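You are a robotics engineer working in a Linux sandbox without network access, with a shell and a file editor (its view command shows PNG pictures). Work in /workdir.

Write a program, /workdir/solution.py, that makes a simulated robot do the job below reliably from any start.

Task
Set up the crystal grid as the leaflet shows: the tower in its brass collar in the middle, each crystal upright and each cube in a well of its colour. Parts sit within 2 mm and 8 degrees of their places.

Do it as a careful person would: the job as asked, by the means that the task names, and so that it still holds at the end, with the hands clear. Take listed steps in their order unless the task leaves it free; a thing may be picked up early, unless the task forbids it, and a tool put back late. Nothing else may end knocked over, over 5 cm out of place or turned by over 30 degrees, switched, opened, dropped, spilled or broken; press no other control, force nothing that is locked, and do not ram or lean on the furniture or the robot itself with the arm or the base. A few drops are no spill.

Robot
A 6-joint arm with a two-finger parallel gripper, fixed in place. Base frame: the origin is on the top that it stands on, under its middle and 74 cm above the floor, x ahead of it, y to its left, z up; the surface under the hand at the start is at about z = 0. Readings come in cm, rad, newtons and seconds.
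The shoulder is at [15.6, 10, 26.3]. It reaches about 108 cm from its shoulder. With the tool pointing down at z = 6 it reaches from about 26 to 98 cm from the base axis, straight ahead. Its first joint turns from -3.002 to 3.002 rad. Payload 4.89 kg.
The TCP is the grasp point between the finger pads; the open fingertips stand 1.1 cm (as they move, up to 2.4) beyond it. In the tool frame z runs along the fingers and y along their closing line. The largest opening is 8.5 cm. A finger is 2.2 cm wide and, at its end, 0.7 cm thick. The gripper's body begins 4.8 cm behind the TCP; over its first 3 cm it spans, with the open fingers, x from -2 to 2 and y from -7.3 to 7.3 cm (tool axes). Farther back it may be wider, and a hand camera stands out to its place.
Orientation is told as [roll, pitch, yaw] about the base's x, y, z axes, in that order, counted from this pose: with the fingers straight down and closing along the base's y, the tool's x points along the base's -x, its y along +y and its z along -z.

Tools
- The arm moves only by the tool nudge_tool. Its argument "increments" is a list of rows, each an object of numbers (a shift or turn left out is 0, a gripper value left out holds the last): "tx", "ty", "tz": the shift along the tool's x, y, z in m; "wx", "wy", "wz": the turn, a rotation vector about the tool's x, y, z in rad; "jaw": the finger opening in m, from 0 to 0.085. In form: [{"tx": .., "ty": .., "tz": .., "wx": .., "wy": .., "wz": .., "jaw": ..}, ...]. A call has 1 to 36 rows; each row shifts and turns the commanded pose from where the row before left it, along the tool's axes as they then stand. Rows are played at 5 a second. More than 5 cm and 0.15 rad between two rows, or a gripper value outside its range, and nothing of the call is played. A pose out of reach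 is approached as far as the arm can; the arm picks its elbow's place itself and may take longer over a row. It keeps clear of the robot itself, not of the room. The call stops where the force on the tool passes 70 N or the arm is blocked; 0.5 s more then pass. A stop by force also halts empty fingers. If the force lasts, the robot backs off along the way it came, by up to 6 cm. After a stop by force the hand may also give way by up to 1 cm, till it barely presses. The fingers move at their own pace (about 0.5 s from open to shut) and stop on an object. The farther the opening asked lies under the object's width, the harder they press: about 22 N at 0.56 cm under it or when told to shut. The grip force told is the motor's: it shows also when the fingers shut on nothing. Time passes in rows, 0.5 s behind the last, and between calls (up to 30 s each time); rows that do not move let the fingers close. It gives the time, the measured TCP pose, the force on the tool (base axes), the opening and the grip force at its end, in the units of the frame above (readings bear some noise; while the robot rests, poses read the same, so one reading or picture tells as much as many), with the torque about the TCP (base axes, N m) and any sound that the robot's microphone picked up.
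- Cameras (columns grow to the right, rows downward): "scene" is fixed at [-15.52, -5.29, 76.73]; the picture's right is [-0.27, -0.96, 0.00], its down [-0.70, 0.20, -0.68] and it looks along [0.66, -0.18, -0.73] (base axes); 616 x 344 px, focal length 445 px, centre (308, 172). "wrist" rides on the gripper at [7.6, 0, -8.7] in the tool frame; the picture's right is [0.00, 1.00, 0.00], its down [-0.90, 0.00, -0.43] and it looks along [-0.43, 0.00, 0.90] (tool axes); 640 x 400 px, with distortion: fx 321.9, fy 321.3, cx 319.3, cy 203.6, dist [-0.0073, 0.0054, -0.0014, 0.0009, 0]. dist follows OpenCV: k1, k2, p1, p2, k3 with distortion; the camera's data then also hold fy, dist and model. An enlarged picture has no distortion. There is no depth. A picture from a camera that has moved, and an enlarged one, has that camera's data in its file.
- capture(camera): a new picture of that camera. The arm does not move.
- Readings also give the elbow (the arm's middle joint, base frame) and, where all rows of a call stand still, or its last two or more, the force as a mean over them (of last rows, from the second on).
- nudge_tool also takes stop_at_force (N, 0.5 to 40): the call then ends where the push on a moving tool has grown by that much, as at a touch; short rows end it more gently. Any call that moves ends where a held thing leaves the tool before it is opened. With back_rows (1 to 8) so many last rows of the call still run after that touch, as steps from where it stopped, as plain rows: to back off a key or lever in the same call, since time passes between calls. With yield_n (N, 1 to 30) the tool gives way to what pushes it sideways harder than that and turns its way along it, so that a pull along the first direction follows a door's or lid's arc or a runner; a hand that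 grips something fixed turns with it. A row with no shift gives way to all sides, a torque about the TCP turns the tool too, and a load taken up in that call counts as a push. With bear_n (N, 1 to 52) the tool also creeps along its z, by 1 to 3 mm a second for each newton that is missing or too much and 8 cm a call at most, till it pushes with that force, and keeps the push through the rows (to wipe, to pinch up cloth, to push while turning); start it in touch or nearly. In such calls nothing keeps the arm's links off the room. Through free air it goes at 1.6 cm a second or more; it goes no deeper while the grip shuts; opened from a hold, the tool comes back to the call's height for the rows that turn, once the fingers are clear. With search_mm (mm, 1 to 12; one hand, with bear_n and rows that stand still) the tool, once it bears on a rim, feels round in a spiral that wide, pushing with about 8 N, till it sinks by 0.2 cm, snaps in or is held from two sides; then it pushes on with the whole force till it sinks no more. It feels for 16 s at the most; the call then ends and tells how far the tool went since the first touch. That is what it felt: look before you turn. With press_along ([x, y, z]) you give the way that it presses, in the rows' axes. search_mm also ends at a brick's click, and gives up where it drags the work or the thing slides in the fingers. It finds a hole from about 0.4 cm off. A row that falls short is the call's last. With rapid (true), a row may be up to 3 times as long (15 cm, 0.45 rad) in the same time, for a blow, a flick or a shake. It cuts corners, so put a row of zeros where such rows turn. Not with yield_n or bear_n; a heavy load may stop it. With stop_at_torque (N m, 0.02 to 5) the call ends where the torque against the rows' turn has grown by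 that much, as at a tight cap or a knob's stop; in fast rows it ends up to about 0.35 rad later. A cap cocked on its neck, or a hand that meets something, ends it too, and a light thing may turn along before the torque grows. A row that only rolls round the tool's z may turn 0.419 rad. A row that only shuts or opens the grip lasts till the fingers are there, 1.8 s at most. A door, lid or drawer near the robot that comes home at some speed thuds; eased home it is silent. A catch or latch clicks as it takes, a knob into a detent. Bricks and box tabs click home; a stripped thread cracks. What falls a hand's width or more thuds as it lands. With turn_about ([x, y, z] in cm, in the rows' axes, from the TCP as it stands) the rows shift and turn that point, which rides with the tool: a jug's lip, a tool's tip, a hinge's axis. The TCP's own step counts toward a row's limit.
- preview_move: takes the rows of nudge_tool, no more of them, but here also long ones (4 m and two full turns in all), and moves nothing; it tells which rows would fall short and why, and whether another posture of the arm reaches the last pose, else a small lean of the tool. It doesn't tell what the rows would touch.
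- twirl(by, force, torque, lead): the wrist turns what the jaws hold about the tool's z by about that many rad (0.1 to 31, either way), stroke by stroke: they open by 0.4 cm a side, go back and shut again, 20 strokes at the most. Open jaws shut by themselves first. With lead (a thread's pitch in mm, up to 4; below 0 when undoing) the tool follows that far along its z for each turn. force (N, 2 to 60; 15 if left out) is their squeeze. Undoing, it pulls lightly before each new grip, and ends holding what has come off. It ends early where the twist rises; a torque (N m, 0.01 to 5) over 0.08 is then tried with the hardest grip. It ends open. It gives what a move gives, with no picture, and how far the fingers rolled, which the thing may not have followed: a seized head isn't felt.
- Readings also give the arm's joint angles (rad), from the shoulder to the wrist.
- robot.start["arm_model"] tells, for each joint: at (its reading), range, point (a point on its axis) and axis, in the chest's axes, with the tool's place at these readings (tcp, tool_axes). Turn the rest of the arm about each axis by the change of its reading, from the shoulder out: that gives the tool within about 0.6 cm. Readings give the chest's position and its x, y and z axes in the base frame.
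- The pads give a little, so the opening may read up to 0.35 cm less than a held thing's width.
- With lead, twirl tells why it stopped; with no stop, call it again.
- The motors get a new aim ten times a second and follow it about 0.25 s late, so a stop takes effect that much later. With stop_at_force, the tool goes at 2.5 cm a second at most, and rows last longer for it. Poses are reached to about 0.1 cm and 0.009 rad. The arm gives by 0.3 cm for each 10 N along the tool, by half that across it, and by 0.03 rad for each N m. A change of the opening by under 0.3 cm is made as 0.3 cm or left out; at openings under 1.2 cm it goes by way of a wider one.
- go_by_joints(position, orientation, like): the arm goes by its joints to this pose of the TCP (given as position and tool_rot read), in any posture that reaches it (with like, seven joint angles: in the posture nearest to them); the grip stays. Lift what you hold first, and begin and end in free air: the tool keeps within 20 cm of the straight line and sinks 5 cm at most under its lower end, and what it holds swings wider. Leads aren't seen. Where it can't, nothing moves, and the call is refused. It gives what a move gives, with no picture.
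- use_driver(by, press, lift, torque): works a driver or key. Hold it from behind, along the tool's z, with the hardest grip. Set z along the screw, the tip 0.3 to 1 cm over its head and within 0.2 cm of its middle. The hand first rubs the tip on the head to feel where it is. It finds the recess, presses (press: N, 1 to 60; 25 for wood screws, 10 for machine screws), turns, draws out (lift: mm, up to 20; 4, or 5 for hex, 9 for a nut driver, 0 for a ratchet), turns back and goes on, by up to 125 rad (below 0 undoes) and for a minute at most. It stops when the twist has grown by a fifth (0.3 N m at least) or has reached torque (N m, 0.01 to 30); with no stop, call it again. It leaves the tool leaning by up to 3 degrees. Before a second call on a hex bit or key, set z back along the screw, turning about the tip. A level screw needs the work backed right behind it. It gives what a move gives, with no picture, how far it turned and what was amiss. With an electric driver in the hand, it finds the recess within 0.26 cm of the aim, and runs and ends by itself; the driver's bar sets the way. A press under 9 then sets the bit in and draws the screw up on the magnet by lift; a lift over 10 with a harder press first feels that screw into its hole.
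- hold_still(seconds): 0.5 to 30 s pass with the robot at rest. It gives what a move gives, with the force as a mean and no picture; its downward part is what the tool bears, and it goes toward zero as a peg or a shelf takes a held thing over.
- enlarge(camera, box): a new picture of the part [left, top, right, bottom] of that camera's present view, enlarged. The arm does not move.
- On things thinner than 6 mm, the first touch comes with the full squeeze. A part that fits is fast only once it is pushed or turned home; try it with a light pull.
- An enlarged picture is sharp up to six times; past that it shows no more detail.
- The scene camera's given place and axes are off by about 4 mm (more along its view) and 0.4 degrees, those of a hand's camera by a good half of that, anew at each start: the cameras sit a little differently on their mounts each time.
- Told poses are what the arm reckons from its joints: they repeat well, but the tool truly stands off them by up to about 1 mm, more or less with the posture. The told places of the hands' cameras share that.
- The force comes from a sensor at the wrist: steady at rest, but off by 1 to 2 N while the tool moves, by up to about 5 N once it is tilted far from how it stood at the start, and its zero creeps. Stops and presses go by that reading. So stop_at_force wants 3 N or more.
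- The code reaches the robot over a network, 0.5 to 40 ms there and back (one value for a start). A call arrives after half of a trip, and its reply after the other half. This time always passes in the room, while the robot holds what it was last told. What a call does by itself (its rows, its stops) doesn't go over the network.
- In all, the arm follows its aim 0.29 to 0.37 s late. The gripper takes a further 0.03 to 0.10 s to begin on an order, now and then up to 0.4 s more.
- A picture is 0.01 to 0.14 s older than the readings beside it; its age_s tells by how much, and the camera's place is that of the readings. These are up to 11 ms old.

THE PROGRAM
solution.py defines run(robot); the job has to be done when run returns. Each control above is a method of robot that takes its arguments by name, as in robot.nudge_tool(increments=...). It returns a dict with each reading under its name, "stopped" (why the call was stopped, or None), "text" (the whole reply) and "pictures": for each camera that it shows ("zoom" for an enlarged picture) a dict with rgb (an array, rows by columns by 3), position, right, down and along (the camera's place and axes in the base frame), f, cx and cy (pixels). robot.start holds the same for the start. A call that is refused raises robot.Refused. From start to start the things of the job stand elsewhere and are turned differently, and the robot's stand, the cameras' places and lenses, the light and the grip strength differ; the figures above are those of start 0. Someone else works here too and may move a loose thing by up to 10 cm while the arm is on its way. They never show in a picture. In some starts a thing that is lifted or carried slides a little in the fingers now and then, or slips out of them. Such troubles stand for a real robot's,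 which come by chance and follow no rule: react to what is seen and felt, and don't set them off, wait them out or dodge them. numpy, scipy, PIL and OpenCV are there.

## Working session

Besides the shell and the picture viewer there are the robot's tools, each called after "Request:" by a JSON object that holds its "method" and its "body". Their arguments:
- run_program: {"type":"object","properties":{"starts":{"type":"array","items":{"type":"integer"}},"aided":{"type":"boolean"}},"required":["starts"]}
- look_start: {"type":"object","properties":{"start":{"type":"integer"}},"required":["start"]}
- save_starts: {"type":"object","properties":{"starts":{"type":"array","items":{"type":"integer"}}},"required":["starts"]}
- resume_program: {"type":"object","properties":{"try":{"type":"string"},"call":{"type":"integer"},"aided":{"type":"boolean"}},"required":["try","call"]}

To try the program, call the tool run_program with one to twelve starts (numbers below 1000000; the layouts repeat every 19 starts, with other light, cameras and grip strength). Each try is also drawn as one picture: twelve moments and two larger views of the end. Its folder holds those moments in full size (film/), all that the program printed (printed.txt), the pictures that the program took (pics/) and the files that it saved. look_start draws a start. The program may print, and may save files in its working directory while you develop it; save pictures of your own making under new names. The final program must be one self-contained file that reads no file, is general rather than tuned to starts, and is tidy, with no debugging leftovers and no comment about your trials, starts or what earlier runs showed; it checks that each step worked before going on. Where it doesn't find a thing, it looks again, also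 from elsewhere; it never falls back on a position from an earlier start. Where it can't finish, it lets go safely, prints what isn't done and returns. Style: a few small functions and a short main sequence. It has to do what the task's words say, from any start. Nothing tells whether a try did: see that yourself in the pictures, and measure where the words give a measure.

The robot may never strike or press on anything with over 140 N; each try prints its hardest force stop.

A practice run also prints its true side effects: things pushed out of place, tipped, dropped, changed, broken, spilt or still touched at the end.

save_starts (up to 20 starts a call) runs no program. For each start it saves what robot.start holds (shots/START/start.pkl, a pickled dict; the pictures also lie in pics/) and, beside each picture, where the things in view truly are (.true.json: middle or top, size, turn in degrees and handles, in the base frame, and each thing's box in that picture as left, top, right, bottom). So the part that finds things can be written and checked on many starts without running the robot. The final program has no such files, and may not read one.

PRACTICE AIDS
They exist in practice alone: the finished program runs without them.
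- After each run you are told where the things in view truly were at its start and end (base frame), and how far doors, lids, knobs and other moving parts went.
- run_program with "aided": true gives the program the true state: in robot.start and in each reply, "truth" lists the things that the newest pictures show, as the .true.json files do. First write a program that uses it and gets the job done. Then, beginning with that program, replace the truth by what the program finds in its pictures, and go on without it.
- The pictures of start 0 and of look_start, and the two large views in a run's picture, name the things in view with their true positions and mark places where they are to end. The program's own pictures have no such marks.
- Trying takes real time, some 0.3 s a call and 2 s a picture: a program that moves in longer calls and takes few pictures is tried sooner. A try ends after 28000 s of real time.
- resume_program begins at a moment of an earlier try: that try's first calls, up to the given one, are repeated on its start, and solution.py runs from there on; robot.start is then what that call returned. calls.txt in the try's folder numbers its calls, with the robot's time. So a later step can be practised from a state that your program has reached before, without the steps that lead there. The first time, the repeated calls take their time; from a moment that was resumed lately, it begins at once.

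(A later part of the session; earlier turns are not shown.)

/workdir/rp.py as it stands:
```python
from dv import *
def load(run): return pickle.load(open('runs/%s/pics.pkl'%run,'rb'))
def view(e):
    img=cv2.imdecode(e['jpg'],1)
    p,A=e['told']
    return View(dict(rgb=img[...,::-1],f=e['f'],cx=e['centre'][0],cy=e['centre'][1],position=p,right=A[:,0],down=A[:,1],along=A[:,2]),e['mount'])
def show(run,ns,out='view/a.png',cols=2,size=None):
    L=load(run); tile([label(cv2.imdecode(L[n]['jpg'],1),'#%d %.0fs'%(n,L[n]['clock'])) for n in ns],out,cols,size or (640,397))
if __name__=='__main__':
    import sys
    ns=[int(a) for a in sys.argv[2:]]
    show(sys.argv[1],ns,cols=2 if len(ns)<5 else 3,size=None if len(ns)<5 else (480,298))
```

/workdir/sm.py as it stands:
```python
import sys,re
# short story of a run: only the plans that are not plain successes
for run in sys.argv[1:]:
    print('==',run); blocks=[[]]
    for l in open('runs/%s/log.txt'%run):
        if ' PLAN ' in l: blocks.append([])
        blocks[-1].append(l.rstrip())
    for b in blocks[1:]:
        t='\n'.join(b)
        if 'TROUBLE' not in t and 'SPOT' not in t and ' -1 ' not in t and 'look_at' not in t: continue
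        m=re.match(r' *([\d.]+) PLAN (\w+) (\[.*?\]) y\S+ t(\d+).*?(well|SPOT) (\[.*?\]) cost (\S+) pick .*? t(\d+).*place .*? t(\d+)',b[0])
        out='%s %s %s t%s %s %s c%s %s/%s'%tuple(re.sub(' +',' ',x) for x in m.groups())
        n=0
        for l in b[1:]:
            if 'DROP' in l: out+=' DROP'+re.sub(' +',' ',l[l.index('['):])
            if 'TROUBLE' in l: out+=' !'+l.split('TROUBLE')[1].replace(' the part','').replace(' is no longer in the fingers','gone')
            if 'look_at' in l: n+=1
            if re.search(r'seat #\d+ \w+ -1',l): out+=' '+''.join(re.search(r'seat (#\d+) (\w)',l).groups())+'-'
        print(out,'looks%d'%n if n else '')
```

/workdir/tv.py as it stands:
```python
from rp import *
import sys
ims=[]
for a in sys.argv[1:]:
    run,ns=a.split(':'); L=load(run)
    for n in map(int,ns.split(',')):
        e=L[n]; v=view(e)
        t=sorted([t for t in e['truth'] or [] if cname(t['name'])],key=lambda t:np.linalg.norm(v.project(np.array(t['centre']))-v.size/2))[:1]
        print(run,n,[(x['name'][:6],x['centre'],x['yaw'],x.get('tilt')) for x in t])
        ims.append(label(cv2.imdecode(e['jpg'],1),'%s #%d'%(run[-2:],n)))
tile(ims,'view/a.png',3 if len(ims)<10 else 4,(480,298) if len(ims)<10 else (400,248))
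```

Request:
{"method": "run_program", "body": {"starts": [57,60,72,75,80,88,91,95,98,99], "aided": true}}

```text
start 57: the program ran to its end; ended at 618 s after 633 calls; force stops 0; side effects: none; picture: runs/025_start57/film.png
truly, at the start (base frame, cm): brass collar middle [24.9, -38.3, 1.7], turned -12.0 degrees; white quartz tower middle [73.5, -30.7, 5.1], turned -58.0 degrees; purple crystal point middle [30.0, -29.3, 3.4], turned 45.0 degrees; pink crystal point middle [17.4, -29.0, 3.4], turned 131.0 degrees; purple crystal point middle [81.9, -29.8, 3.4], turned 14.0 degrees; pink crystal point middle [64.4, -36.1, 3.4], turned 137.0 degrees; purple crystal point middle [72.8, -37.0, 3.4], turned 82.0 degrees; pink crystal point middle [13.5, -36.1, 3.4], turned 145.0 degrees; red stone cube middle [22.1, -29.2, 2.0], turned 160.0 degrees; orange stone cube middle [74.1, -20.1, 1.7], turned -135.0 degrees; yellow stone cube middle [81.1, -24.3, 2.0], turned 51.0 degrees; green stone cube middle [83.5, -35.4, 2.0], turned -40.0 degrees; teal stone cube middle [31.7, -21.2, 2.0], turned 73.0 degrees; blue stone cube middle [25.0, -24.2, 2.0], turned -145.0 degrees; crystal grid plate middle [48.5, -34.0, 1.8], turned -180.0 degrees; crystal grid board middle [48.5, -34.0, 0.5], turned -180.0 degrees
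truly, at the end (base frame, cm): brass collar middle [48.5, -34.1, 2.9], turned 0.0 degrees; white quartz tower middle [48.5, -34.1, 6.3], turned -120.0 degrees; purple crystal point middle [51.5, -39.2, 4.3], turned 61.0 degrees; pink crystal point middle [54.5, -34.0, 4.3], turned -119.0 degrees; purple crystal point middle [42.6, -34.0, 4.3], turned 1.0 degrees; pink crystal point middle [45.6, -39.2, 4.3], turned 120.0 degrees; purple crystal point middle [51.5, -28.7, 4.3], turned 61.0 degrees; pink crystal point middle [45.6, -28.8, 4.3], turned -179.0 degrees; red stone cube middle [40.0, -39.0, 3.1], turned -151.0 degrees; orange stone cube middle [48.6, -43.9, 3.1], turned -180.0 degrees; yellow stone cube middle [57.1, -38.9, 3.1], turned 60.0 degrees; green stone cube middle [57.1, -29.0, 3.1], turned -59.0 degrees; teal stone cube middle [48.5, -24.1, 3.1], turned 90.0 degrees; blue stone cube middle [40.0, -29.1, 3.1], turned -120.0 degrees; crystal grid plate middle [48.5, -34.0, 1.8], turned -180.0 degrees; crystal grid board middle [48.5, -34.0, 0.5], turned -180.0 degrees
All parts sit in their wells.
sim 618 real 932 cpu 55 pics 233 troubles 7 spots 6

start 60: the program ran to its end; ended at 507 s after 532 calls; force stops 0; side effects: none; picture: runs/025_start60/film.png
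truly, at the start (base frame, cm): brass collar middle [12.0, -41.9, 1.7], turned -1.0 degrees; white quartz tower middle [69.6, -36.5, 5.1], turned -148.0 degrees; purple crystal point middle [22.9, -44.9, 3.4], turned -167.0 degrees; pink crystal point middle [18.3, -43.3, 3.4], turned 67.0 degrees; purple crystal point middle [80.7, -37.2, 2.5], turned -156.0 degrees; pink crystal point middle [63.5, -40.3, 3.4], turned 30.0 degrees; purple crystal point middle [76.0, -34.4, 3.4], turned -163.0 degrees; pink crystal point middle [6.3, -35.6, 2.5], turned -4.0 degrees; red stone cube middle [15.2, -27.3, 2.0], turned -124.0 degrees; orange stone cube middle [59.3, -28.2, 2.0], turned 114.0 degrees; yellow stone cube middle [70.4, -30.4, 2.0], turned -67.0 degrees; green stone cube middle [78.1, -29.1, 2.0], turned -49.0 degrees; teal stone cube middle [24.4, -28.1, 2.0], turned 10.0 degrees; blue stone cube middle [20.0, -29.2, 2.0], turned -145.0 degrees; crystal grid plate middle [43.5, -39.0, 1.8], turned -180.0 degrees; crystal grid board middle [43.5, -39.0, 0.5], turned -180.0 degrees
truly, at the end (base frame, cm): brass collar middle [43.5, -39.0, 2.9], turned 60.0 degrees; white quartz tower middle [43.5, -39.1, 6.3], turned 180.0 degrees; purple crystal point middle [46.5, -33.8, 4.3], turned -180.0 degrees; pink crystal point middle [49.5, -39.0, 4.3], turned 119.0 degrees; purple crystal point middle [37.6, -39.0, 4.3], turned 179.0 degrees; pink crystal point middle [40.5, -33.8, 4.3], turned 0.0 degrees; purple crystal point middle [46.5, -44.2, 4.3], turned 180.0 degrees; pink crystal point middle [40.5, -44.2, 4.3], turned -60.0 degrees; red stone cube middle [35.0, -43.9, 3.1], turned -61.0 degrees; orange stone cube middle [43.5, -48.8, 3.1], turned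 90.0 degrees; yellow stone cube middle [52.1, -43.9, 3.1], turned -120.0 degrees; green stone cube middle [52.1, -34.0, 3.1], turned -60.0 degrees; teal stone cube middle [43.6, -29.1, 3.1], turned 0.0 degrees; blue stone cube middle [34.9, -34.1, 3.1], turned -120.0 degrees; crystal grid plate middle [43.5, -39.0, 1.8], turned -180.0 degrees; crystal grid board middle [43.5, -39.0, 0.5], turned -180.0 degrees
All parts sit in their wells.
sim 507 real 735 cpu 42 pics 195 troubles 8 spots 3

start 72: the program ran to its end; ended at 480 s after 505 calls; force stops 0; side effects: none; picture: runs/025_start72/film.png
truly, at the start (base frame, cm): brass collar middle [20.8, -36.7, 1.7], turned 154.0 degrees; white quartz tower middle [74.4, -30.4, 5.1], turned 105.0 degrees; purple crystal point middle [32.1, -32.7, 3.4], turned 97.0 degrees; pink crystal point middle [13.6, -35.0, 3.4], turned -63.0 degrees; purple crystal point middle [83.3, -23.6, 3.4], turned -163.0 degrees; pink crystal point middle [69.0, -29.3, 3.4], turned 57.0 degrees; purple crystal point middle [78.2, -23.8, 3.4], turned 124.0 degrees; pink crystal point middle [20.0, -28.0, 3.4], turned -24.0 degrees; red stone cube middle [24.9, -28.5, 2.0], turned 163.0 degrees; orange stone cube middle [65.0, -24.6, 2.0], turned 171.0 degrees; yellow stone cube middle [76.5, -34.8, 2.0], turned 86.0 degrees; green stone cube middle [83.9, -34.6, 2.0], turned -151.0 degrees; teal stone cube middle [32.0, -24.6, 2.0], turned -156.0 degrees; blue stone cube middle [19.5, -23.1, 2.0], turned 125.0 degrees; crystal grid leaflet middle [48.5, -58.0, 13.3], turned -180.0 degrees
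truly, at the end (base frame, cm): brass collar middle [48.5, -34.0, 2.9], turned -179.0 degrees; white quartz tower middle [48.5, -34.0, 6.3], turned 60.0 degrees; purple crystal point middle [51.5, -39.2, 4.3], turned 121.0 degrees; pink crystal point middle [54.5, -34.0, 4.3], turned -1.0 degrees; purple crystal point middle [51.5, -28.8, 4.3], turned -180.0 degrees; pink crystal point middle [45.5, -39.2, 4.3], turned 0.0 degrees; purple crystal point middle [42.5, -34.0, 4.3], turned 121.0 degrees; pink crystal point middle [45.5, -28.8, 4.3], turned -2.0 degrees; red stone cube middle [39.9, -38.9, 3.1], turned -151.0 degrees; orange stone cube middle [48.5, -43.9, 3.1], turned 180.0 degrees; yellow stone cube middle [57.1, -39.0, 3.1], turned 60.0 degrees; green stone cube middle [57.1, -29.1, 3.1], turned -150.0 degrees; teal stone cube middle [48.5, -24.1, 3.1], turned 90.0 degrees; blue stone cube middle [39.9, -29.1, 3.1], turned 150.0 degrees; crystal grid plate middle [48.5, -34.0, 1.8], turned -180.0 degrees; crystal grid board middle [48.5, -34.0, 0.5], turned -180.0 degrees
All parts sit in their wells.
sim 477 real 758 cpu 37 pics 189 troubles 5 spots 2

start 75: the program ran to its end; ended at 429 s after 507 calls; force stops 0; side effects: none; picture: runs/025_start75/film.png
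truly, at the start (base frame, cm): brass collar middle [54.8, 4.6, 1.7], turned -45.0 degrees; white quartz tower middle [16.0, 42.0, 5.1], turned -23.0 degrees; purple crystal point middle [49.5, 13.6, 3.4], turned -165.0 degrees; pink crystal point middle [46.3, 0.6, 3.4], turned 160.0 degrees; purple crystal point middle [9.8, 38.0, 3.4], turned -105.0 degrees; pink crystal point middle [19.0, 32.0, 3.4], turned 31.0 degrees; purple crystal point middle [6.8, 50.2, 2.5], turned 150.0 degrees; pink crystal point middle [53.4, -6.4, 3.4], turned 19.0 degrees; red stone cube middle [42.7, -2.4, 2.0], turned 52.0 degrees; orange stone cube middle [-0.6, 42.6, 1.6], turned -92.0 degrees; yellow stone cube middle [9.0, 43.9, 2.0], turned 131.0 degrees; green stone cube middle [3.4, 34.4, 2.0], turned -153.0 degrees; teal stone cube middle [61.8, -2.2, 1.1], turned -45.0 degrees; blue stone cube middle [38.9, 0.0, 2.0], turned -159.0 degrees; crystal grid leaflet middle [49.1, 39.9, 13.3], turned -45.0 degrees; crystal grid plate middle [32.2, 23.0, 1.8], turned -45.0 degrees
truly, at the end (base frame, cm): brass collar middle [32.2, 23.0, 2.9], turned 15.0 degrees; white quartz tower middle [32.2, 23.1, 6.3], turned -45.0 degrees; purple crystal point middle [26.4, 21.4, 4.3], turned -167.0 degrees; pink crystal point middle [37.9, 24.6, 4.3], turned -167.0 degrees; purple crystal point middle [33.7, 28.8, 4.3], turned -168.0 degrees; pink crystal point middle [30.6, 17.2, 4.3], turned 14.0 degrees; purple crystal point middle [36.4, 18.8, 4.3], turned 73.0 degrees; pink crystal point middle [27.9, 27.2, 4.3], turned 75.0 degrees; red stone cube middle [41.7, 20.4, 3.1], turned 74.0 degrees; orange stone cube middle [39.2, 30.0, 3.1], turned 135.0 degrees; yellow stone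 cube middle [29.6, 32.6, 3.1], turned 105.0 degrees; green stone cube middle [22.6, 25.5, 3.1], turned 165.0 degrees; teal stone cube middle [25.2, 16.0, 3.1], turned 135.0 degrees; blue stone cube middle [34.8, 13.4, 3.1], turned -165.0 degrees; crystal grid plate middle [32.2, 23.0, 1.8], turned -45.0 degrees; crystal grid board middle [32.2, 23.0, 0.5], turned -45.0 degrees
All parts sit in their wells.
sim 428 real 712 cpu 39 pics 172 troubles 3 spots 2

start 80: the program ran to its end; ended at 560 s after 554 calls; force stops 0; side effects: none; picture: runs/025_start80/film.png
truly, at the start (base frame, cm): white quartz tower middle [86.1, 32.5, 5.1], turned 24.0 degrees; purple crystal point middle [48.0, -8.3, 3.4], turned 153.0 degrees; purple crystal point middle [74.5, 42.9, 3.4], turned 21.0 degrees; pink crystal point middle [72.1, 23.3, 3.4], turned 125.0 degrees; purple crystal point middle [63.4, 33.5, 3.4], turned -136.0 degrees; pink crystal point middle [42.6, -9.2, 3.4], turned -100.0 degrees; red stone cube middle [34.8, -8.8, 2.0], turned -2.0 degrees; orange stone cube middle [77.3, 26.4, 2.0], turned -121.0 degrees; yellow stone cube middle [75.0, 32.5, 2.0], turned -122.0 degrees; green stone cube middle [62.6, 29.3, 2.0], turned -51.0 degrees; teal stone cube middle [40.0, 5.2, 2.0], turned -111.0 degrees; blue stone cube middle [34.8, 0.6, 2.0], turned -100.0 degrees; crystal grid plate middle [58.3, 10.3, 1.8], turned -135.0 degrees; crystal grid board middle [58.3, 10.3, 0.5], turned -135.0 degrees; crystal grid leaflet middle [75.2, -7.3, 13.3], turned -135.0 degrees
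truly, at the end (base frame, cm): brass collar middle [58.4, 10.2, 2.9], turned -75.0 degrees; white quartz tower middle [58.4, 10.2, 6.3], turned -14.0 degrees; purple crystal point middle [54.1, 6.0, 4.3], turned 164.0 degrees; pink crystal point middle [52.6, 11.8, 4.3], turned -15.0 degrees; purple crystal point middle [64.2, 8.7, 4.3], turned -17.0 degrees; pink crystal point middle [59.9, 4.5, 4.3], turned 105.0 degrees; purple crystal point middle [56.8, 16.0, 4.3], turned -135.0 degrees; pink crystal point middle [62.6, 14.5, 4.3], turned -74.0 degrees; red stone cube middle [55.8, 0.6, 3.1], turned 75.0 degrees; orange stone cube middle [65.4, 3.2, 3.1], turned -135.0 degrees; yellow stone cube middle [67.9, 12.8, 3.1], turned -165.0 degrees; green stone cube middle [60.9, 19.8, 3.1], turned -15.0 degrees; teal stone cube middle [51.3, 17.3, 3.1], turned -135.0 degrees; blue stone cube middle [48.8, 7.7, 3.1], turned -165.0 degrees; crystal grid plate middle [58.3, 10.3, 1.8], turned -135.0 degrees; crystal grid board middle [58.3, 10.3, 0.5], turned -135.0 degrees
All parts sit in their wells.
sim 557 real 819 cpu 63 pics 217 troubles 7 spots 0

start 88: the program ran to its end; ended at 505 s after 525 calls; force stops 0; side effects: none; picture: runs/025_start88/film.png
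truly, at the start (base frame, cm): brass collar middle [21.5, -36.7, 1.7], turned -62.0 degrees; white quartz tower middle [77.5, -37.0, 5.1], turned 180.0 degrees; purple crystal point middle [29.4, -32.6, 3.4], turned -142.0 degrees; pink crystal point middle [13.7, -38.0, 3.4], turned -41.0 degrees; purple crystal point middle [80.5, -30.5, 3.4], turned -146.0 degrees; pink crystal point middle [68.8, -31.4, 3.4], turned -113.0 degrees; purple crystal point middle [72.8, -37.1, 3.4], turned 13.0 degrees; pink crystal point middle [22.3, -30.2, 3.4], turned -101.0 degrees; red stone cube middle [16.2, -28.1, 2.0], turned -167.0 degrees; orange stone cube middle [76.9, -23.0, 2.0], turned -129.0 degrees; yellow stone cube middle [83.4, -35.4, 2.0], turned 16.0 degrees; green stone cube middle [82.5, -24.7, 2.0], turned -113.0 degrees; teal stone cube middle [29.9, -22.3, 2.0], turned -51.0 degrees; blue stone cube middle [11.3, -28.6, 1.6], turned 136.0 degrees; crystal grid leaflet middle [48.5, -58.0, 13.3], turned 180.0 degrees; crystal grid plate middle [48.5, -34.0, 1.8], turned 180.0 degrees
truly, at the end (base frame, cm): brass collar middle [48.5, -34.0, 2.9], turned 0.0 degrees; white quartz tower middle [48.5, -34.0, 6.3], turned 179.0 degrees; purple crystal point middle [51.5, -28.8, 4.3], turned -120.0 degrees; pink crystal point middle [45.5, -39.2, 4.3], turned -60.0 degrees; purple crystal point middle [42.5, -34.0, 4.3], turned 179.0 degrees; pink crystal point middle [45.5, -28.8, 4.3], turned -120.0 degrees; purple crystal point middle [51.5, -39.2, 4.3], turned 0.0 degrees; pink crystal point middle [54.5, -34.0, 4.3], turned -60.0 degrees; red stone cube middle [39.9, -38.9, 3.1], turned -150.0 degrees; orange stone cube middle [48.5, -43.9,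 3.1], turned -180.0 degrees; yellow stone cube middle [57.1, -39.0, 3.1], turned -29.0 degrees; green stone cube middle [57.1, -29.0, 3.1], turned -150.0 degrees; teal stone cube middle [48.5, -24.1, 3.1], turned 0.0 degrees; blue stone cube middle [39.9, -29.1, 3.1], turned -120.0 degrees; crystal grid plate middle [48.5, -34.0, 1.8], turned 180.0 degrees; crystal grid board middle [48.5, -34.0, 0.5], turned -180.0 degrees
All parts sit in their wells.
sim 503 real 767 cpu 43 pics 198 troubles 8 spots 1

start 91: the program ran to its end; ended at 2470 s after 2229 calls; force stops 0; side effects: none; picture: runs/025_start91/film.png
truly, at the start (base frame, cm): brass collar middle [20.8, -36.7, 1.7], turned 154.0 degrees; white quartz tower middle [74.4, -30.4, 5.1], turned 105.0 degrees; purple crystal point middle [32.1, -32.7, 3.4], turned 97.0 degrees; pink crystal point middle [13.6, -35.0, 3.4], turned -63.0 degrees; purple crystal point middle [83.3, -23.6, 3.4], turned -163.0 degrees; pink crystal point middle [69.0, -29.3, 3.4], turned 57.0 degrees; purple crystal point middle [78.2, -23.8, 3.4], turned 124.0 degrees; pink crystal point middle [20.0, -28.0, 3.4], turned -24.0 degrees; red stone cube middle [24.9, -28.5, 2.0], turned 163.0 degrees; orange stone cube middle [65.0, -24.6, 2.0], turned 171.0 degrees; yellow stone cube middle [76.5, -34.8, 2.0], turned 86.0 degrees; green stone cube middle [83.9, -34.6, 2.0], turned -151.0 degrees; teal stone cube middle [32.0, -24.6, 2.0], turned -156.0 degrees; blue stone cube middle [19.5, -23.1, 2.0], turned 125.0 degrees; crystal grid plate middle [48.5, -34.0, 1.8], turned -180.0 degrees; crystal grid board middle [48.5, -34.0, 0.5], turned -180.0 degrees
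truly, at the end (base frame, cm): brass collar middle [48.5, -34.0, 2.9], turned -179.0 degrees; white quartz tower middle [48.6, -34.0, 6.3], turned 61.0 degrees; purple crystal point middle [51.5, -39.2, 4.3], turned 119.0 degrees; pink crystal point middle [54.5, -33.9, 4.3], turned 61.0 degrees; purple crystal point middle [51.5, -28.8, 4.3], turned 179.0 degrees; pink crystal point middle [45.5, -28.8, 4.3], turned 60.0 degrees; purple crystal point middle [42.5, -34.0, 4.3], turned 120.0 degrees; pink crystal point middle [45.5, -39.2, 4.3], turned 2.0 degrees; red stone cube middle [40.0, -38.9, 3.1], turned -149.0 degrees; orange stone cube middle [48.5, -43.9, 3.1], turned -180.0 degrees; yellow stone cube middle [57.2, -38.9, 3.1], turned 60.0 degrees; green stone cube middle [57.1, -29.0, 3.1], turned 30.0 degrees; teal stone cube middle [48.6, -24.1, 3.1], turned -90.0 degrees; blue stone cube middle [40.0, -29.1, 3.1], turned 60.0 degrees; crystal grid plate middle [48.5, -34.0, 1.8], turned -180.0 degrees; crystal grid board middle [48.5, -34.0, 0.5], turned -180.0 degrees
All parts sit in their wells.
sim 2467 real 3863 cpu 624 pics 963 troubles 47 spots 16

start 95: the program ran to its end; ended at 429 s after 455 calls; force stops 0; side effects: none; picture: runs/025_start95/film.png
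truly, at the start (base frame, cm): brass collar middle [24.9, -38.3, 1.7], turned -12.0 degrees; white quartz tower middle [73.5, -30.7, 5.1], turned -58.0 degrees; purple crystal point middle [30.0, -29.3, 3.4], turned 45.0 degrees; pink crystal point middle [17.4, -29.0, 3.4], turned 131.0 degrees; purple crystal point middle [81.9, -29.8, 3.4], turned 14.0 degrees; pink crystal point middle [64.4, -36.1, 3.4], turned 137.0 degrees; purple crystal point middle [72.8, -37.0, 3.4], turned 82.0 degrees; pink crystal point middle [13.5, -36.1, 3.4], turned 145.0 degrees; red stone cube middle [22.1, -29.2, 2.0], turned 160.0 degrees; orange stone cube middle [74.1, -20.1, 1.7], turned -135.0 degrees; yellow stone cube middle [81.1, -24.3, 2.0], turned 51.0 degrees; green stone cube middle [83.5, -35.4, 2.0], turned -40.0 degrees; teal stone cube middle [31.7, -21.2, 2.0], turned 73.0 degrees; blue stone cube middle [25.0, -24.2, 2.0], turned -145.0 degrees
truly, at the end (base frame, cm): brass collar middle [48.5, -34.0, 2.9], turned 0.0 degrees; white quartz tower middle [48.5, -34.0, 6.3], turned -60.0 degrees; purple crystal point middle [42.5, -34.0, 4.3], turned 60.0 degrees; pink crystal point middle [54.5, -34.0, 4.3], turned 178.0 degrees; purple crystal point middle [51.5, -28.8, 4.3], turned 0.0 degrees; pink crystal point middle [45.5, -39.2, 4.3], turned 119.0 degrees; purple crystal point middle [51.5, -39.2, 4.3], turned 60.0 degrees; pink crystal point middle [45.5, -28.8, 4.3], turned 179.0 degrees; red stone cube middle [39.9, -38.9, 3.1], turned -151.0 degrees; orange stone cube middle [48.5, -43.9, 3.1], turned 179.0 degrees; yellow stone cube middle [57.1, -39.0, 3.1], turned 60.0 degrees; green stone cube middle [57.0, -29.0, 3.1], turned -60.0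 degrees; teal stone cube middle [48.5, -24.1, 3.1], turned 90.0 degrees; blue stone cube middle [39.9, -29.0, 3.1], turned -121.0 degrees; crystal grid plate middle [48.5, -34.0, 1.8], turned -180.0 degrees; crystal grid board middle [48.5, -34.0, 0.5], turned -180.0 degrees
All parts sit in their wells.
sim 429 real 673 cpu 33 pics 173 troubles 5 spots 1

start 98: the program ran to its end; ended at 751 s after 740 calls; force stops 0; side effects: none; picture: runs/025_start98/film.png
truly, at the start (base frame, cm): brass collar middle [12.0, -41.9, 1.7], turned -1.0 degrees; white quartz tower middle [69.6, -36.5, 5.1], turned -148.0 degrees; purple crystal point middle [22.9, -44.9, 3.4], turned -167.0 degrees; pink crystal point middle [18.3, -43.3, 3.4], turned 67.0 degrees; purple crystal point middle [80.7, -37.2, 2.5], turned -156.0 degrees; pink crystal point middle [63.5, -40.3, 3.4], turned 30.0 degrees; purple crystal point middle [76.0, -34.4, 3.4], turned -163.0 degrees; pink crystal point middle [6.3, -35.6, 2.5], turned -4.0 degrees; red stone cube middle [15.2, -27.3, 2.0], turned -124.0 degrees; orange stone cube middle [59.3, -28.2, 2.0], turned 114.0 degrees; yellow stone cube middle [70.4, -30.4, 2.0], turned -67.0 degrees; green stone cube middle [78.1, -29.1, 2.0], turned -49.0 degrees; teal stone cube middle [24.4, -28.1, 2.0], turned 10.0 degrees; blue stone cube middle [20.0, -29.2, 2.0], turned -145.0 degrees; crystal grid leaflet middle [43.5, -63.0, 13.3], turned -180.0 degrees; crystal grid plate middle [43.5, -39.0, 1.8], turned -180.0 degrees
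truly, at the end (base frame, cm): brass collar middle [43.5, -39.0, 2.9], turned 59.0 degrees; white quartz tower middle [43.5, -39.0, 6.3], turned 179.0 degrees; purple crystal point middle [46.5, -33.8, 4.3], turned -120.0 degrees; pink crystal point middle [40.6, -44.2, 4.3], turned -120.0 degrees; purple crystal point middle [37.6, -39.0, 4.3], turned 122.0 degrees; pink crystal point middle [40.5, -33.8, 4.3], turned 0.0 degrees; purple crystal point middle [46.5, -44.1, 4.3], turned 180.0 degrees; pink crystal point middle [49.5, -39.0, 4.3], turned 59.0 degrees; red stone cube middle [35.0, -44.0, 3.1], turned -60.0 degrees; orange stone cube middle [43.6, -48.9, 3.1], turned 90.0 degrees; yellow stone cube middle [52.1, -43.9, 3.1], turned -121.0 degrees; green stone cube middle [52.1, -34.0, 3.1], turned -60.0 degrees; teal stone cube middle [43.5, -29.1, 3.1], turned 0.0 degrees; blue stone cube middle [35.0, -34.1, 3.1], turned -120.0 degrees; crystal grid plate middle [43.5, -39.0, 1.8], turned -180.0 degrees; crystal grid board middle [43.5, -39.0, 0.5], turned -180.0 degrees
All parts sit in their wells.
sim 751 real 1112 cpu 148 pics 301 troubles 13 spots 4

start 99: the program ran to its end; ended at 620 s after 637 calls; force stops 0; side effects: none; picture: runs/025_start99/film.png
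truly, at the start (base frame, cm): brass collar middle [34.7, -18.9, 1.4], turned -137.0 degrees; white quartz tower middle [86.1, 32.5, 5.1], turned 24.0 degrees; purple crystal point middle [48.0, -8.3, 3.4], turned 153.0 degrees; pink crystal point middle [40.5, -13.1, 3.4], turned -33.0 degrees; purple crystal point middle [74.5, 42.9, 3.4], turned 21.0 degrees; pink crystal point middle [72.1, 23.3, 3.4], turned 125.0 degrees; purple crystal point middle [63.4, 33.5, 3.4], turned -136.0 degrees; pink crystal point middle [42.6, -9.2, 3.4], turned -100.0 degrees; red stone cube middle [34.8, -8.8, 2.0], turned -2.0 degrees; orange stone cube middle [77.3, 26.4, 2.0], turned -121.0 degrees; yellow stone cube middle [75.0, 32.5, 2.0], turned -122.0 degrees; green stone cube middle [62.6, 29.3, 2.0], turned -51.0 degrees; teal stone cube middle [40.0, 5.2, 2.0], turned -111.0 degrees; blue stone cube middle [34.8, 0.6, 2.0], turned -100.0 degrees; crystal grid leaflet middle [75.2, -7.3, 13.3], turned -135.0 degrees; crystal grid plate middle [58.3, 10.3, 1.8], turned -135.0 degrees
truly, at the end (base frame, cm): brass collar middle [58.3, 10.3, 2.9], turned -75.0 degrees; white quartz tower middle [58.3, 10.3, 6.3], turned -15.0 degrees; purple crystal point middle [54.1, 6.0, 4.3], turned 164.0 degrees; pink crystal point middle [52.6, 11.8, 4.3], turned -15.0 degrees; purple crystal point middle [64.1, 8.7, 4.3], turned 46.0 degrees; pink crystal point middle [59.9, 4.4, 4.3], turned 104.0 degrees; purple crystal point middle [56.8, 16.0, 4.3], turned -133.0 degrees; pink crystal point middle [62.6, 14.5, 4.3], turned -73.0 degrees; red stone cube middle [55.8, 0.6, 3.1], turned -15.0 degrees; orange stone cube middle [65.3, 3.3, 3.1], turned -135.0 degrees;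 yellow stone cube middle [67.9, 12.8, 3.1], turned -164.0 degrees; green stone cube middle [60.9, 19.8, 3.1], turned -105.0 degrees; teal stone cube middle [51.4, 17.2, 3.1], turned -135.0 degrees; blue stone cube middle [48.8, 7.7, 3.1], turned -164.0 degrees; crystal grid plate middle [58.3, 10.3, 1.8], turned -135.0 degrees; crystal grid board middle [58.3, 10.3, 0.5], turned -135.0 degrees
All parts sit in their wells.
sim 617 real 843 cpu 45 pics 228 troubles 10 spots 2
```

```bash
cd /workdir; python sm.py 025_start91 025_start98 025_start99| cut -c1-170
```

```text
== 025_start91
42.1 white [ 74.49 -30.32 5.12] t0 well [ 48.5 -33.9 6.3] c0.2/0.0 0/0 DROP[ 63.33 -31.86 16.8 ] !gone looks1
60.0 white [ 71.3 -34.09 2.53] t90 SPOT [ 70.4 -11.8 1.6] c2.3/0.0 0/0 
84.3 white [ 70.51 -11.73 1.61] t90 SPOT [ 70.4 -11.8 4.2] c4.8/1.5 35/55 DROP[ 69.06 -11.78 5.29] !gone looks1
158.0 pink [ 69.03 -29.29 3.35] t0 well [ 45.5 -28.8 4.3] c0.2/0.0 0/0 DROP[ 45.54 -28.78 7.28] !gone #62p- #64p- looks6
214.2 pink [ 45.49 -28.07 4.43] t23 well [ 45.5 -28.7 4.2] c1.2/1.2 23/0 ! does not lie as it did looks21
323.9 pink [ 45.57 -28.03 4.42] t23 well [ 45.5 -28.7 4.2] c1.5/1.2 23/0 ! does not lie as it did looks4
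346.4 pink [ 45.53 -28.21 4.43] t21 well [ 45.5 -28.7 4.2] c1.4/1.0 21/0 ! does not lie as it did looks3
369.5 pink [ 45.47 -28.08 4.44] t23 well [ 45.5 -28.7 4.2] c1.2/1.1 23/0 ! does not lie as it did looks4
398.3 pink [ 45.53 -28.21 4.43] t21 well [ 45.5 -28.7 4.2] c1.4/1.0 21/0 ! does not lie as it did looks10
456.7 pink [ 45.58 -27.99 4.43] t23 well [ 45.5 -28.7 4.2] c1.7/1.2 23/0 ! does not lie as it did looks6
489.6 pink [ 45.56 -28.02 4.42] t23 well [ 45.5 -28.7 4.2] c1.6/1.2 23/0 ! does not lie as it did looks3
509.5 pink [ 45.51 -28.05 4.43] t23 well [ 45.5 -28.7 4.2] c1.2/1.2 23/0 ! does not lie as it did looks4
534.1 pink [ 45.53 -28.21 4.43] t21 well [ 45.5 -28.7 4.2] c1.4/1.0 21/0 ! does not lie as it did looks5
564.4 pink [ 45.47 -27.99 4.42] t20 well [ 45.5 -28.7 4.2] c1.1/1.0 20/0 ! does not lie as it did looks3
588.5 pink [ 45.52 -28.07 4.42] t23 well [ 45.5 -28.7 4.2] c1.2/1.2 23/0 ! does not lie as it did looks10
638.0 pink [ 45.57 -27.99 4.43] t23 well [ 45.5 -28.7 4.2] c1.7/1.1 23/0 ! does not lie as it did looks3
666.4 pink [ 45.51 -28.08 4.43] t23 well [ 45.5 -28.7 4.2] c1.2/1.2 23/0 ! does not lie as it did looks4
688.7 pink [ 45.52 -28.19 4.43] t22 well [ 45.5 -28.7 4.2] c1.4/1.0 22/0 ! does not lie as it did looks10
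748.6 pink [ 45.58 -27.99 4.43] t23 well [ 45.5 -28.7 4.2] c1.7/1.2 23/0 ! does not lie as it did looks3
769.3 pink [ 45.52 -28.2 4.43] t21 well [ 45.5 -28.7 4.2] c1.4/1.0 21/0 ! does not lie as it did looks4
795.4 pink [ 45.5 -28.07 4.43] t23 well [ 45.5 -28.7 4.2] c1.2/1.2 23/0 ! does not lie as it did looks4
817.9 pink [ 45.52 -28.19 4.43] t21 well [ 45.5 -28.7 4.2] c1.4/1.0 21/0 ! does not lie as it did looks4
842.0 pink [ 45.5 -28.08 4.43] t23 well [ 45.5 -28.7 4.2] c1.2/1.2 23/0 ! does not lie as it did looks4
863.1 pink [ 45.56 -28.21 4.43] t21 well [ 45.5 -28.7 4.2] c1.2/1.0 21/0 ! does not lie as it did looks3
884.6 pink [ 45.52 -28.2 4.43] t21 well [ 45.5 -28.7 4.2] c1.4/1.0 21/0 ! does not lie as it did looks4
911.4 pink [ 45.51 -28.08 4.43] t23 well [ 45.5 -28.7 4.2] c1.2/1.2 23/0 ! does not lie as it did looks10
972.7 pink [ 45.59 -27.99 4.42] t23 well [ 45.5 -28.7 4.2] c1.7/1.2 23/0 ! does not lie as it did looks10
1025.2 pink [ 45.55 -28.06 4.42] t23 well [ 45.5 -28.7 4.2] c1.5/1.2 23/0 ! does not lie as it did looks3
1154.0 green [ 84.01 -34.47 2.01] t0 well [ 57.1 -28.9 3.1] c0.2/0.0 0/0 looks2
1185.4 pink [ 45.53 -28.06 4.42] t23 well [ 45.5 -28.7 4.3] c1.3/1.2 23/0 ! does not lie as it did looks10
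1246.3 pink [ 45.58 -28.03 4.46] t21 well [ 45.5 -28.7 4.3] c1.6/1.1 21/0 ! does not lie as it did looks4
1274.9 pink [ 45.47 -28.09 4.48] t22 well [ 45.5 -28.7 4.3] c1.3/1.2 22/0 ! does not lie as it did looks10
1325.1 pink [ 45.57 -28.06 4.46] t21 well [ 45.5 -28.7 4.3] c1.6/1.1 21/0 ! does not lie as it did looks6
1366.1 pink [ 45.67 -28.09 4.77] t15 well [ 45.5 -28.7 4.3] c0.9/0.8 15/0 ! does not lie as it did looks3
1391.2 pink [ 45.46 -28.09 4.48] t22 well [ 45.5 -28.7 4.3] c1.3/1.2 22/0 ! does not lie as it did looks7
1437.6 pink [ 45.79 -28.14 4.48] t20 well [ 54.5 -33.9 4.3] c2.4/2.2 20/0 ! does not lie as it did looks4
1464.5 pink [ 45.46 -28.11 4.47] t22 well [ 45.5 -28.7 4.3] c1.3/1.2 22/0 ! does not lie as it did looks16
1560.8 pink [ 45.46 -28.09 4.48] t22 well [ 45.5 -28.7 4.3] c1.3/1.2 22/0 ! does not lie as it did looks7
1603.6 pink [ 45.8 -28.12 4.48] t20 well [ 54.5 -33.9 4.3] c2.3/2.1 20/0 ! does not lie as it did looks4
1634.5 pink [ 45.46 -28.12 4.47] t22 well [ 45.5 -28.7 4.3] c1.3/1.2 22/0 ! does not lie as it did looks12
1694.0 blue [ 39.98 -29.02 3.14] t0 SPOT [ 36.4 -16. 1.1] c0.4/0.0 0/0 !gone looks1
1716.7 teal [ 48.52 -24.06 3.13] t0 SPOT [ 48.4 -11.9 1.1] c0.5/0.0 0/0 
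1739.8 purple [ 51.51 -28.69 4.29] t0 SPOT [ 62.4 -15.8 2.4] c0.2/0.0 0/0 
1762.8 red [ 40. -38.93 3.14] t0 SPOT [ 26.6 -42. 2. ] c0.1/0.0 0/0 
1785.1 green [ 57.13 -28.91 3.14] t0 SPOT [ 70.5 -35.8 2. ] c0.1/0.0 0/0 !gone looks1
1805.8 orange [ 48.64 -43.84 3.12] t0 SPOT [ 66.5 -25.8 2. ] c0.2/0.0 0/0 DROP[ 51.71 -40.79 11.87] !gone looks1
1834.8 orange [ 48.53 -43.94 3.81] t17 SPOT [ 66.5 -25.8 2. ] c1.3/0.2 5/12 
1857.4 yellow [ 57.19 -38.81 3.14] t0 SPOT [76.4 -9.7 1.1] c0.2/0.0 0/0 
1908.2 pink [ 45.54 -39.15 4.29] t0 SPOT [ 24.5 -30. 3.4] c0.0/0.0 0/0 DROP[ 24.51 -30.02 5.49] !gone looks1
1971.4 purple [ 51.58 -39.06 4.28] t0 SPOT [58.4 -3.8 2.4] c0.0/0.0 0/0 
2020.0 pink [ 54.59 -33.93 4.27] t0 SPOT [ 76.5 -31.7 3.4] c0.1/0.0 0/0 
2041.0 purple [ 83.31 -23.5 3.36] t0 well [ 51.6 -39.1 4.3] c0.1/0.0 0/0 !gone looks1
2059.6 teal [ 48.46 -12. 1.11] t0 well [ 48.5 -24.1 3.1] c0.1/0.0 0/0 DROP[ 48.47 -21.05 11.84] !gone #799t- #801t- looks3
2085.9 red [ 26.41 -42.04 2.02] t0 well [ 40. -38.9 3.1] c0.2/0.0 0/0 ! the fingers did not shut on looks1
2147.9 red [ 33.14 -44.74 2. ] t0 well [ 40.1 -38.9 3.1] c0.7/0.0 0/0 DROP[ 40.06 -38.91 13.09] !gone #826r- #828r- looks3
2216.9 green [ 68.53 -37.15 2. ] t90 SPOT [ 68.6 -39.8 2. ] c4.7/1.9 35/55 DROP[ 67.8 -37.95 12.15] !gone looks1
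2257.4 blue [ 36.23 -24.89 2. ] t90 SPOT [ 36.4 -16. 1.1] c2.4/0.0 0/0 
2278.6 blue [ 36.41 -15.89 1.12] t90 SPOT [ 36.4 -16. 1.1] c4.5/1.9 35/55 
2300.0 blue [ 36.53 -15.85 1.13] t0 well [ 40. -29.1 3.1] c0.3/0.0 0/0 looks2
2435.1 purple [58.5 -3.85 2.47] t0 well [ 42.6 -34. 4.3] c0.0/0.0 0/0 looks2
== 025_start98
83.2 purple [ 22.92 -44.95 3.36] t0 well [ 46.6 -33.8 4.3] c0.2/0.0 0/0 DROP[ 46.6 -33.78 10.34] !gone looks2
105.0 pink [ 18.33 -43.35 3.36] t0 well [ 49.6 -39. 4.2] c0.3/0.0 0/0 DROP[ 45.67 -39.56 17.53] !gone #52p- #54p- looks4
137.9 pink [ 40.63 -44.22 4.27] t0 SPOT [ 25.6 -47. 3.4] c4.4/3.8 12/12 ! does not lie as it did looks3
163.0 pink [ 40.57 -44.6 4.42] t13 well [ 40.6 -33.8 4.3] c5.8/4.7 11/24 ! does not lie as it did looks4
188.9 pink [ 41.13 -44.16 4.96] t16 well [ 49.6 -39. 4.3] c4.5/2.5 40/35 ! does not lie as it did looks10
241.3 pink [ 40.54 -44.61 4.77] t14 well [ 49.6 -39. 4.3] c5.2/3.1 40/35 ! does not lie as it did looks6
279.2 pink [ 40.44 -44.68 4.68] t11 well [ 40.6 -33.8 4.3] c5.5/4.3 14/24 ! does not lie as it did looks14
347.6 pink [ 40.52 -44.89 4.46] t21 well [ 49.6 -39. 4.3] c3.4/2.7 29/12 ! does not lie as it did looks2
363.4 pink [ 40.58 -44.84 4.46] t19 well [ 40.6 -33.8 4.3] c3.8/2.5 5/24 ! does not lie as it did looks3
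387.7 pink [ 41.14 -44.11 4.98] t15 well [ 49.6 -39. 4.3] c4.6/2.5 40/35 ! does not lie as it did looks4
447.2 pink [ 39.86 -41.38 3.79] t90 SPOT [ 25.6 -45. 1.9] c2.3/0.0 0/0 ! does not lie as it did 
452.6 pink [ 38.71 -41.98 3.75] t90 SPOT [ 25.6 -45. 3.4] c4.6/2.9 55/35 DROP[ 38.35 -42.15 10.97] !gone looks1
470.3 pink [ 38.85 -42. 3.85] t90 SPOT [ 25.6 -45. 3.4] c4.4/2.8 55/35 
512.5 purple [ 80.79 -37.28 2.46] t0 well [ 37.6 -39. 4.3] c0.2/0.0 0/0 DROP[ 37.45 -39.04 6.89] !gone #201p- #203p- looks3
711.8 green [ 78.2 -29.17 2. ] t0 well [ 52.1 -34.1 3.1] c0.1/0.0 0/0 #278o- looks4
== 025_start99
44.1 white [85.99 32.41 5.13] t0 well [58.3 10.2 6.3] c0.1/0.0 0/0 DROP[61.38 12.7 16.83] !gone #31w- #33w- looks3
73.8 white [64.79 15.36 6.95] t0 well [58.3 10.3 6.3] c0.1/0.0 0/0 DROP[60.46 11.96 16.79] !gone #40w- #42w- looks15
185.2 purple [47.94 -8.39 3.36] t0 well [54.1 6. 4.3] c0.1/0.0 0/0 DROP[47.97 -8.35 12.07] !gone looks1
203.1 purple [63.34 33.49 3.36] t0 well [56.8 16. 4.3] c0.5/0.0 0/0 DROP[56.78 15.97 13.25] !gone #80p- #82p- looks3
293.4 purple [74.45 42.86 3.36] t0 well [54. 6. 4.3] c0.1/0.0 0/0 DROP[54.1 6. 13.26] !gone #110p- #112p- looks3
322.2 purple [52.79 3.43 3.81] t90 SPOT [39.9 20.2 2.4] c4.8/2.2 35/55 DROP[51.85 4.52 11.51] !gone looks1
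340.5 purple [52.97 3.53 3.74] t90 SPOT [39.9 20.2 2.4] c5.0/2.4 35/55 DROP[38.47 21.09 3.53] !gone looks1
381.7 purple [47.98 -8.33 3.34] t0 well [54. 6. 4.3] c0.1/0.0 0/0 DROP[54.1 5.99 13.27] !gone #130p- #132p- looks3
490.7 orange [77.25 26.31 2.01] t0 well [65.3 3.2 3.1] c0.1/0.0 0/0 ! the fingers did not shut on looks1
526.1 yellow [75. 32.4 2.01] t0 well [67.8 12.7 3.1] c0.2/0.0 0/0 DROP[74.97 32.39 11.88] !gone looks1
586.0 yellow [75.07 32.47 2. ] t0 well [67.9 12.8 3.1] c0.2/0.0 0/0 looks2
```

```bash
cd /workdir && awk '$1>157 && $1<350' runs/025_start91/log.txt | grep -v "look_at\|scan" | cut -c1-190 | head -60; python tv.py 025_start91:62,64
```

```text
 158.0    seat #56 purple 1 [ 0.03  0.   -0.  ] [-0.01  0.07  0.8 ] ev 6.7 sh 0.86 alt 2.9
 158.0 PLAN pink [ 69.03 -29.29   3.35] y-3 t0 well [ 45.5 -28.8   4.3] cost 0.2/0.0 pick [ 69.03 -29.29   4.49] y87 t0 place [ 45.54 -28.76   5.43] y90 t0 open 3.6
 160.3    id #58 pink [ 69.  -29.3   3.4] -> pink [ 69.07 -29.24   3.37] y-3 t0 4.9:8/0.90
 165.3    follow True {'stop_at_force': 6} err [ 0.01 -0.03 -0.05] F [ 0.5 -0.2  0. ] w 3.55
 166.6    grip #59 True [ 0.06  0.01 -0.  ] [-0.12  0.    0.86] ev 6.0 sh 0.78 w 1.99
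 166.6   took pink w 1.99
 169.2    hand #60 True [ 0.   -0.01  0.  ] [ 0.05  0.32 -0.41] ev 6.0 sh 0.81 w 1.99
 169.2    plate #60 True [ 0.    0.06 -0.01] 0.000 sh 0.93
 171.3 DROP pink [ 45.54 -28.78   7.28]
 173.9 TROUBLE the part is no longer in the fingers
 182.7    plate #61 True [ 0.02 -0.05 -0.03] 0.001 sh 0.84
 182.7    seat #62 pink -1 [-0.1   0.01  0.  ] [ 0.24 -0.11 -3.76] ev 0.5 sh 0.45 alt 2.6
 186.9    plate #63 True [-0.04  0.   -0.03] 0.001 sh 0.84
 186.9    seat #64 pink -1 [-0.08  0.07 -0.  ] [ 0.02  0.04 -3.6 ] ev -0.9 sh 0.19 alt 0.9
 191.6    id #66 pink [ 46.3 -28.7   4.2] -> None None 4.9:2/0.56 1.6:-0/0.34 8.4:2/0.39 2.2:2/0.38
 191.6    id #67 pink [ 44.3 -27.6   4.2] -> None None 4.9:3/0.71 1.6:0/0.34 8.4:2/0.42 2.2:2/0.49
 197.9    id #69 pink [ 47.2 -28.3   4.2] -> None None 4.9:3/0.61 1.6:1/0.41 8.4:1/0.37 2.2:1/0.45
 197.9    id #70 pink [ 44.5 -28.    4.2] -> None None 4.9:1/0.51 1.6:2/0.38 8.4:2/0.47 2.2:2/0.44
 204.5    id #72 pink [ 44.6 -29.    4.2] -> None None 4.9:4/0.56 1.6:2/0.43 8.4:3/0.45 2.2:1/0.41
 204.5    id #73 pink [ 47.2 -28.1   4.2] -> None None 4.9:2/0.46 1.6:3/0.41 8.4:3/0.54 2.2:2/0.44
 214.2    id #75 pink [ 44.8 -27.7   4.2] -> pink [ 45.49 -28.07   4.43] y122 t23 top[0.  0.4 0.9] 4.9:3/0.54
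 214.2 PLAN pink [ 45.49 -28.07   4.43] y-0 t23 top[0.  0.4 0.9] well [ 45.5 -28.7   4.2] cost 1.2/1.2 pick [ 45.55 -27.62   5.62] y-89 t23 top[-0.  -0.4 -0.9] place [ 45.52 -28.8    5.49] y
 218.2    id #77 pink [ 45.5 -28.1   4.4] -> None None 4.9:2/0.65 1.6:1/0.46 8.4:1/0.38 2.2:3/0.59
 218.2 TROUBLE the part does not lie as it did
 223.0    id #79 pink [ 45.9 -26.8   4.2] -> None None 4.9:3/0.55 1.6:-1/0.40 8.4:2/0.48 2.2:2/0.48
 223.0    id #80 pink [ 45.2 -29.2   4.2] -> None None 4.9:2/0.52 1.6:-2/0.42 8.4:0/0.40 2.2:1/0.66
 239.2    id #85 pink [ 47.2 -28.3   4.2] -> None None 4.9:2/0.52 1.6:1/0.36 8.4:2/0.47 2.2:1/0.47
 239.2    id #86 pink [ 44.7 -28.1   4.2] -> None None 4.9:2/0.53 1.6:1/0.41 8.4:2/0.44 2.2:1/0.42
 244.6    id #88 pink [ 45.6 -28.2   4.2] -> None None 4.9:1/0.45 1.6:1/0.38 8.4:-0/0.41 2.2:3/0.83
 248.4    id #90 pink [ 45.6 -27.2   4.2] -> None None 4.9:2/0.43 1.6:1/0.37 8.4:3/0.40 2.2:2/0.42
 248.4    id #91 pink [ 45.8 -37.3   4.2] -> None None 4.9:1/0.53 1.6:3/0.52 8.4:4/0.55 2.2:1/0.42
 248.4    id #92 pink [ 45.2 -29.9   4.2] -> None None 4.9:1/0.42 1.6:0/0.35 8.4:2/0.43 2.2:2/0.46
 256.0    id #94 pink [ 45.  -27.3   4.2] -> None None 4.9:2/0.62 1.6:1/0.41 8.4:3/0.49 2.2:2/0.57
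 263.7    id #97 pink [ 46.4 -28.9   4.2] -> None None 4.9:3/0.50 1.6:-0/0.39 8.4:2/0.41 2.2:1/0.32
 263.7    id #98 pink [ 44.4 -27.4   4.2] -> None None 4.9:3/0.52 1.6:-0/0.34 8.4:3/0.42 2.2:2/0.53
 272.8    id #101 pink [ 46.7 -27.1   4.2] -> None None 4.9:2/0.53 1.6:3/0.54 8.4:3/0.72 2.2:3/0.67
 276.4    id #103 pink [ 44.4 -28.9   4.2] -> None None 4.9:2/0.44 1.6:2/0.41 8.4:3/0.51 2.2:1/0.39
 276.4    id #104 pink [ 47.  -28.    4.2] -> None None 4.9:2/0.54 1.6:3/0.43 8.4:2/0.45 2.2:2/0.40
 286.3    id #107 pink [ 47.2 -28.3   4.2] -> None None 4.9:2/0.55 1.6:1/0.39 8.4:2/0.38 2.2:1/0.46
 286.3    id #108 pink [ 44.5 -28.1   4.2] -> None None 4.9:2/0.52 1.6:1/0.41 8.4:2/0.45 2.2:2/0.44
 294.6    id #110 pink [ 45.1 -26.9   4.2] -> None None 4.9:2/0.55 1.6:0/0.28 8.4:2/0.50 2.2:1/0.43
 294.6    id #111 pink [ 46.7 -29.4   4.2] -> None None 4.9:1/0.54 1.6:1/0.38 8.4:1/0.46 2.2:1/0.48
 300.0    id #113 pink [ 45.5 -26.5   4.2] -> None None 4.9:1/0.58 1.6:-1/0.34 8.4:1/0.45 2.2:2/0.44
 300.0    id #114 pink [ 45.3 -29.6   4.2] -> None None 4.9:3/0.72 1.6:0/0.50 8.4:1/0.45 2.2:2/0.54
 305.4    id #116 pink [ 45.6 -28.    4.2] -> None None 4.9:1/0.51 1.6:1/0.38 8.4:2/0.55 2.2:1/0.57
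 314.4    id #118 pink [ 45.  -27.4   4.2] -> None None 4.9:2/0.53 1.6:1/0.42 8.4:5/0.62 2.2:2/0.54
 319.3    id #120 white [ 18.5 -48.2   1.5] -> None None 8.4:1/0.52 1.6:-4/0.28 4.9:1/0.44 2.2:-1/0.32
 323.9    id #122 pink [ 44.5 -27.2   4.2] -> pink [ 45.57 -28.03   4.42] y123 t23 top[0.  0.4 0.9] 4.9:4/0.58
 323.9 PLAN pink [ 45.57 -28.03   4.42] y-0 t23 top[0.  0.4 0.9] well [ 45.5 -28.7   4.2] cost 1.5/1.2 pick [ 45.62 -27.59   5.61] y91 t23 top[-0.  -0.4 -0.9] place [ 45.52 -28.8    5.5 ] y9
 328.1    id #124 pink [ 45.6 -28.    4.4] -> None None 4.9:3/0.53 1.6:2/0.49 8.4:3/0.52 2.2:3/0.53
 328.1    id #125 pink [ 45.4 -29.8   4.2] -> None None 4.9:2/0.57 1.6:2/0.38 8.4:3/0.55 2.2:3/0.52
 328.1 TROUBLE the part does not lie as it did
 334.1    id #127 pink [ 45.7 -27.8   4.2] -> None None 4.9:3/0.54 1.6:0/0.38 8.4:3/0.46 2.2:3/0.55
 341.5    id #130 pink [ 44.5 -29.    4.2] -> None None 4.9:3/0.57 1.6:4/0.48 8.4:3/0.48 2.2:1/0.42
 341.5    id #131 pink [ 47.2 -28.1   4.2] -> None None 4.9:1/0.44 1.6:2/0.39 8.4:2/0.46 2.2:2/0.45
 346.4    id #133 pink [ 47.3 -28.3   4.2] -> pink [ 45.53 -28.21   4.43] y121 t21 top[0.  0.4 0.9] 4.9:0/0.44 1.6:1/0.43 8.4:3/0.56 2.2:0/0.34
 346.4 PLAN pink [ 45.53 -28.21   4.43] y-1 t21 top[0.  0.4 0.9] well [ 45.5 -28.7   4.2] cost 1.4/1.0 pick [ 45.55 -27.8    5.57] y90 t21 top[-0.  -0.4 -0.9] place [ 45.52 -28.77   5.43] y9
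025_start91 62 [('pink c', [45.7, -28.0, 4.5], 58.0, 22)]
025_start91 64 [('pink c', [45.7, -28.0, 4.5], 58.0, 22)]
```

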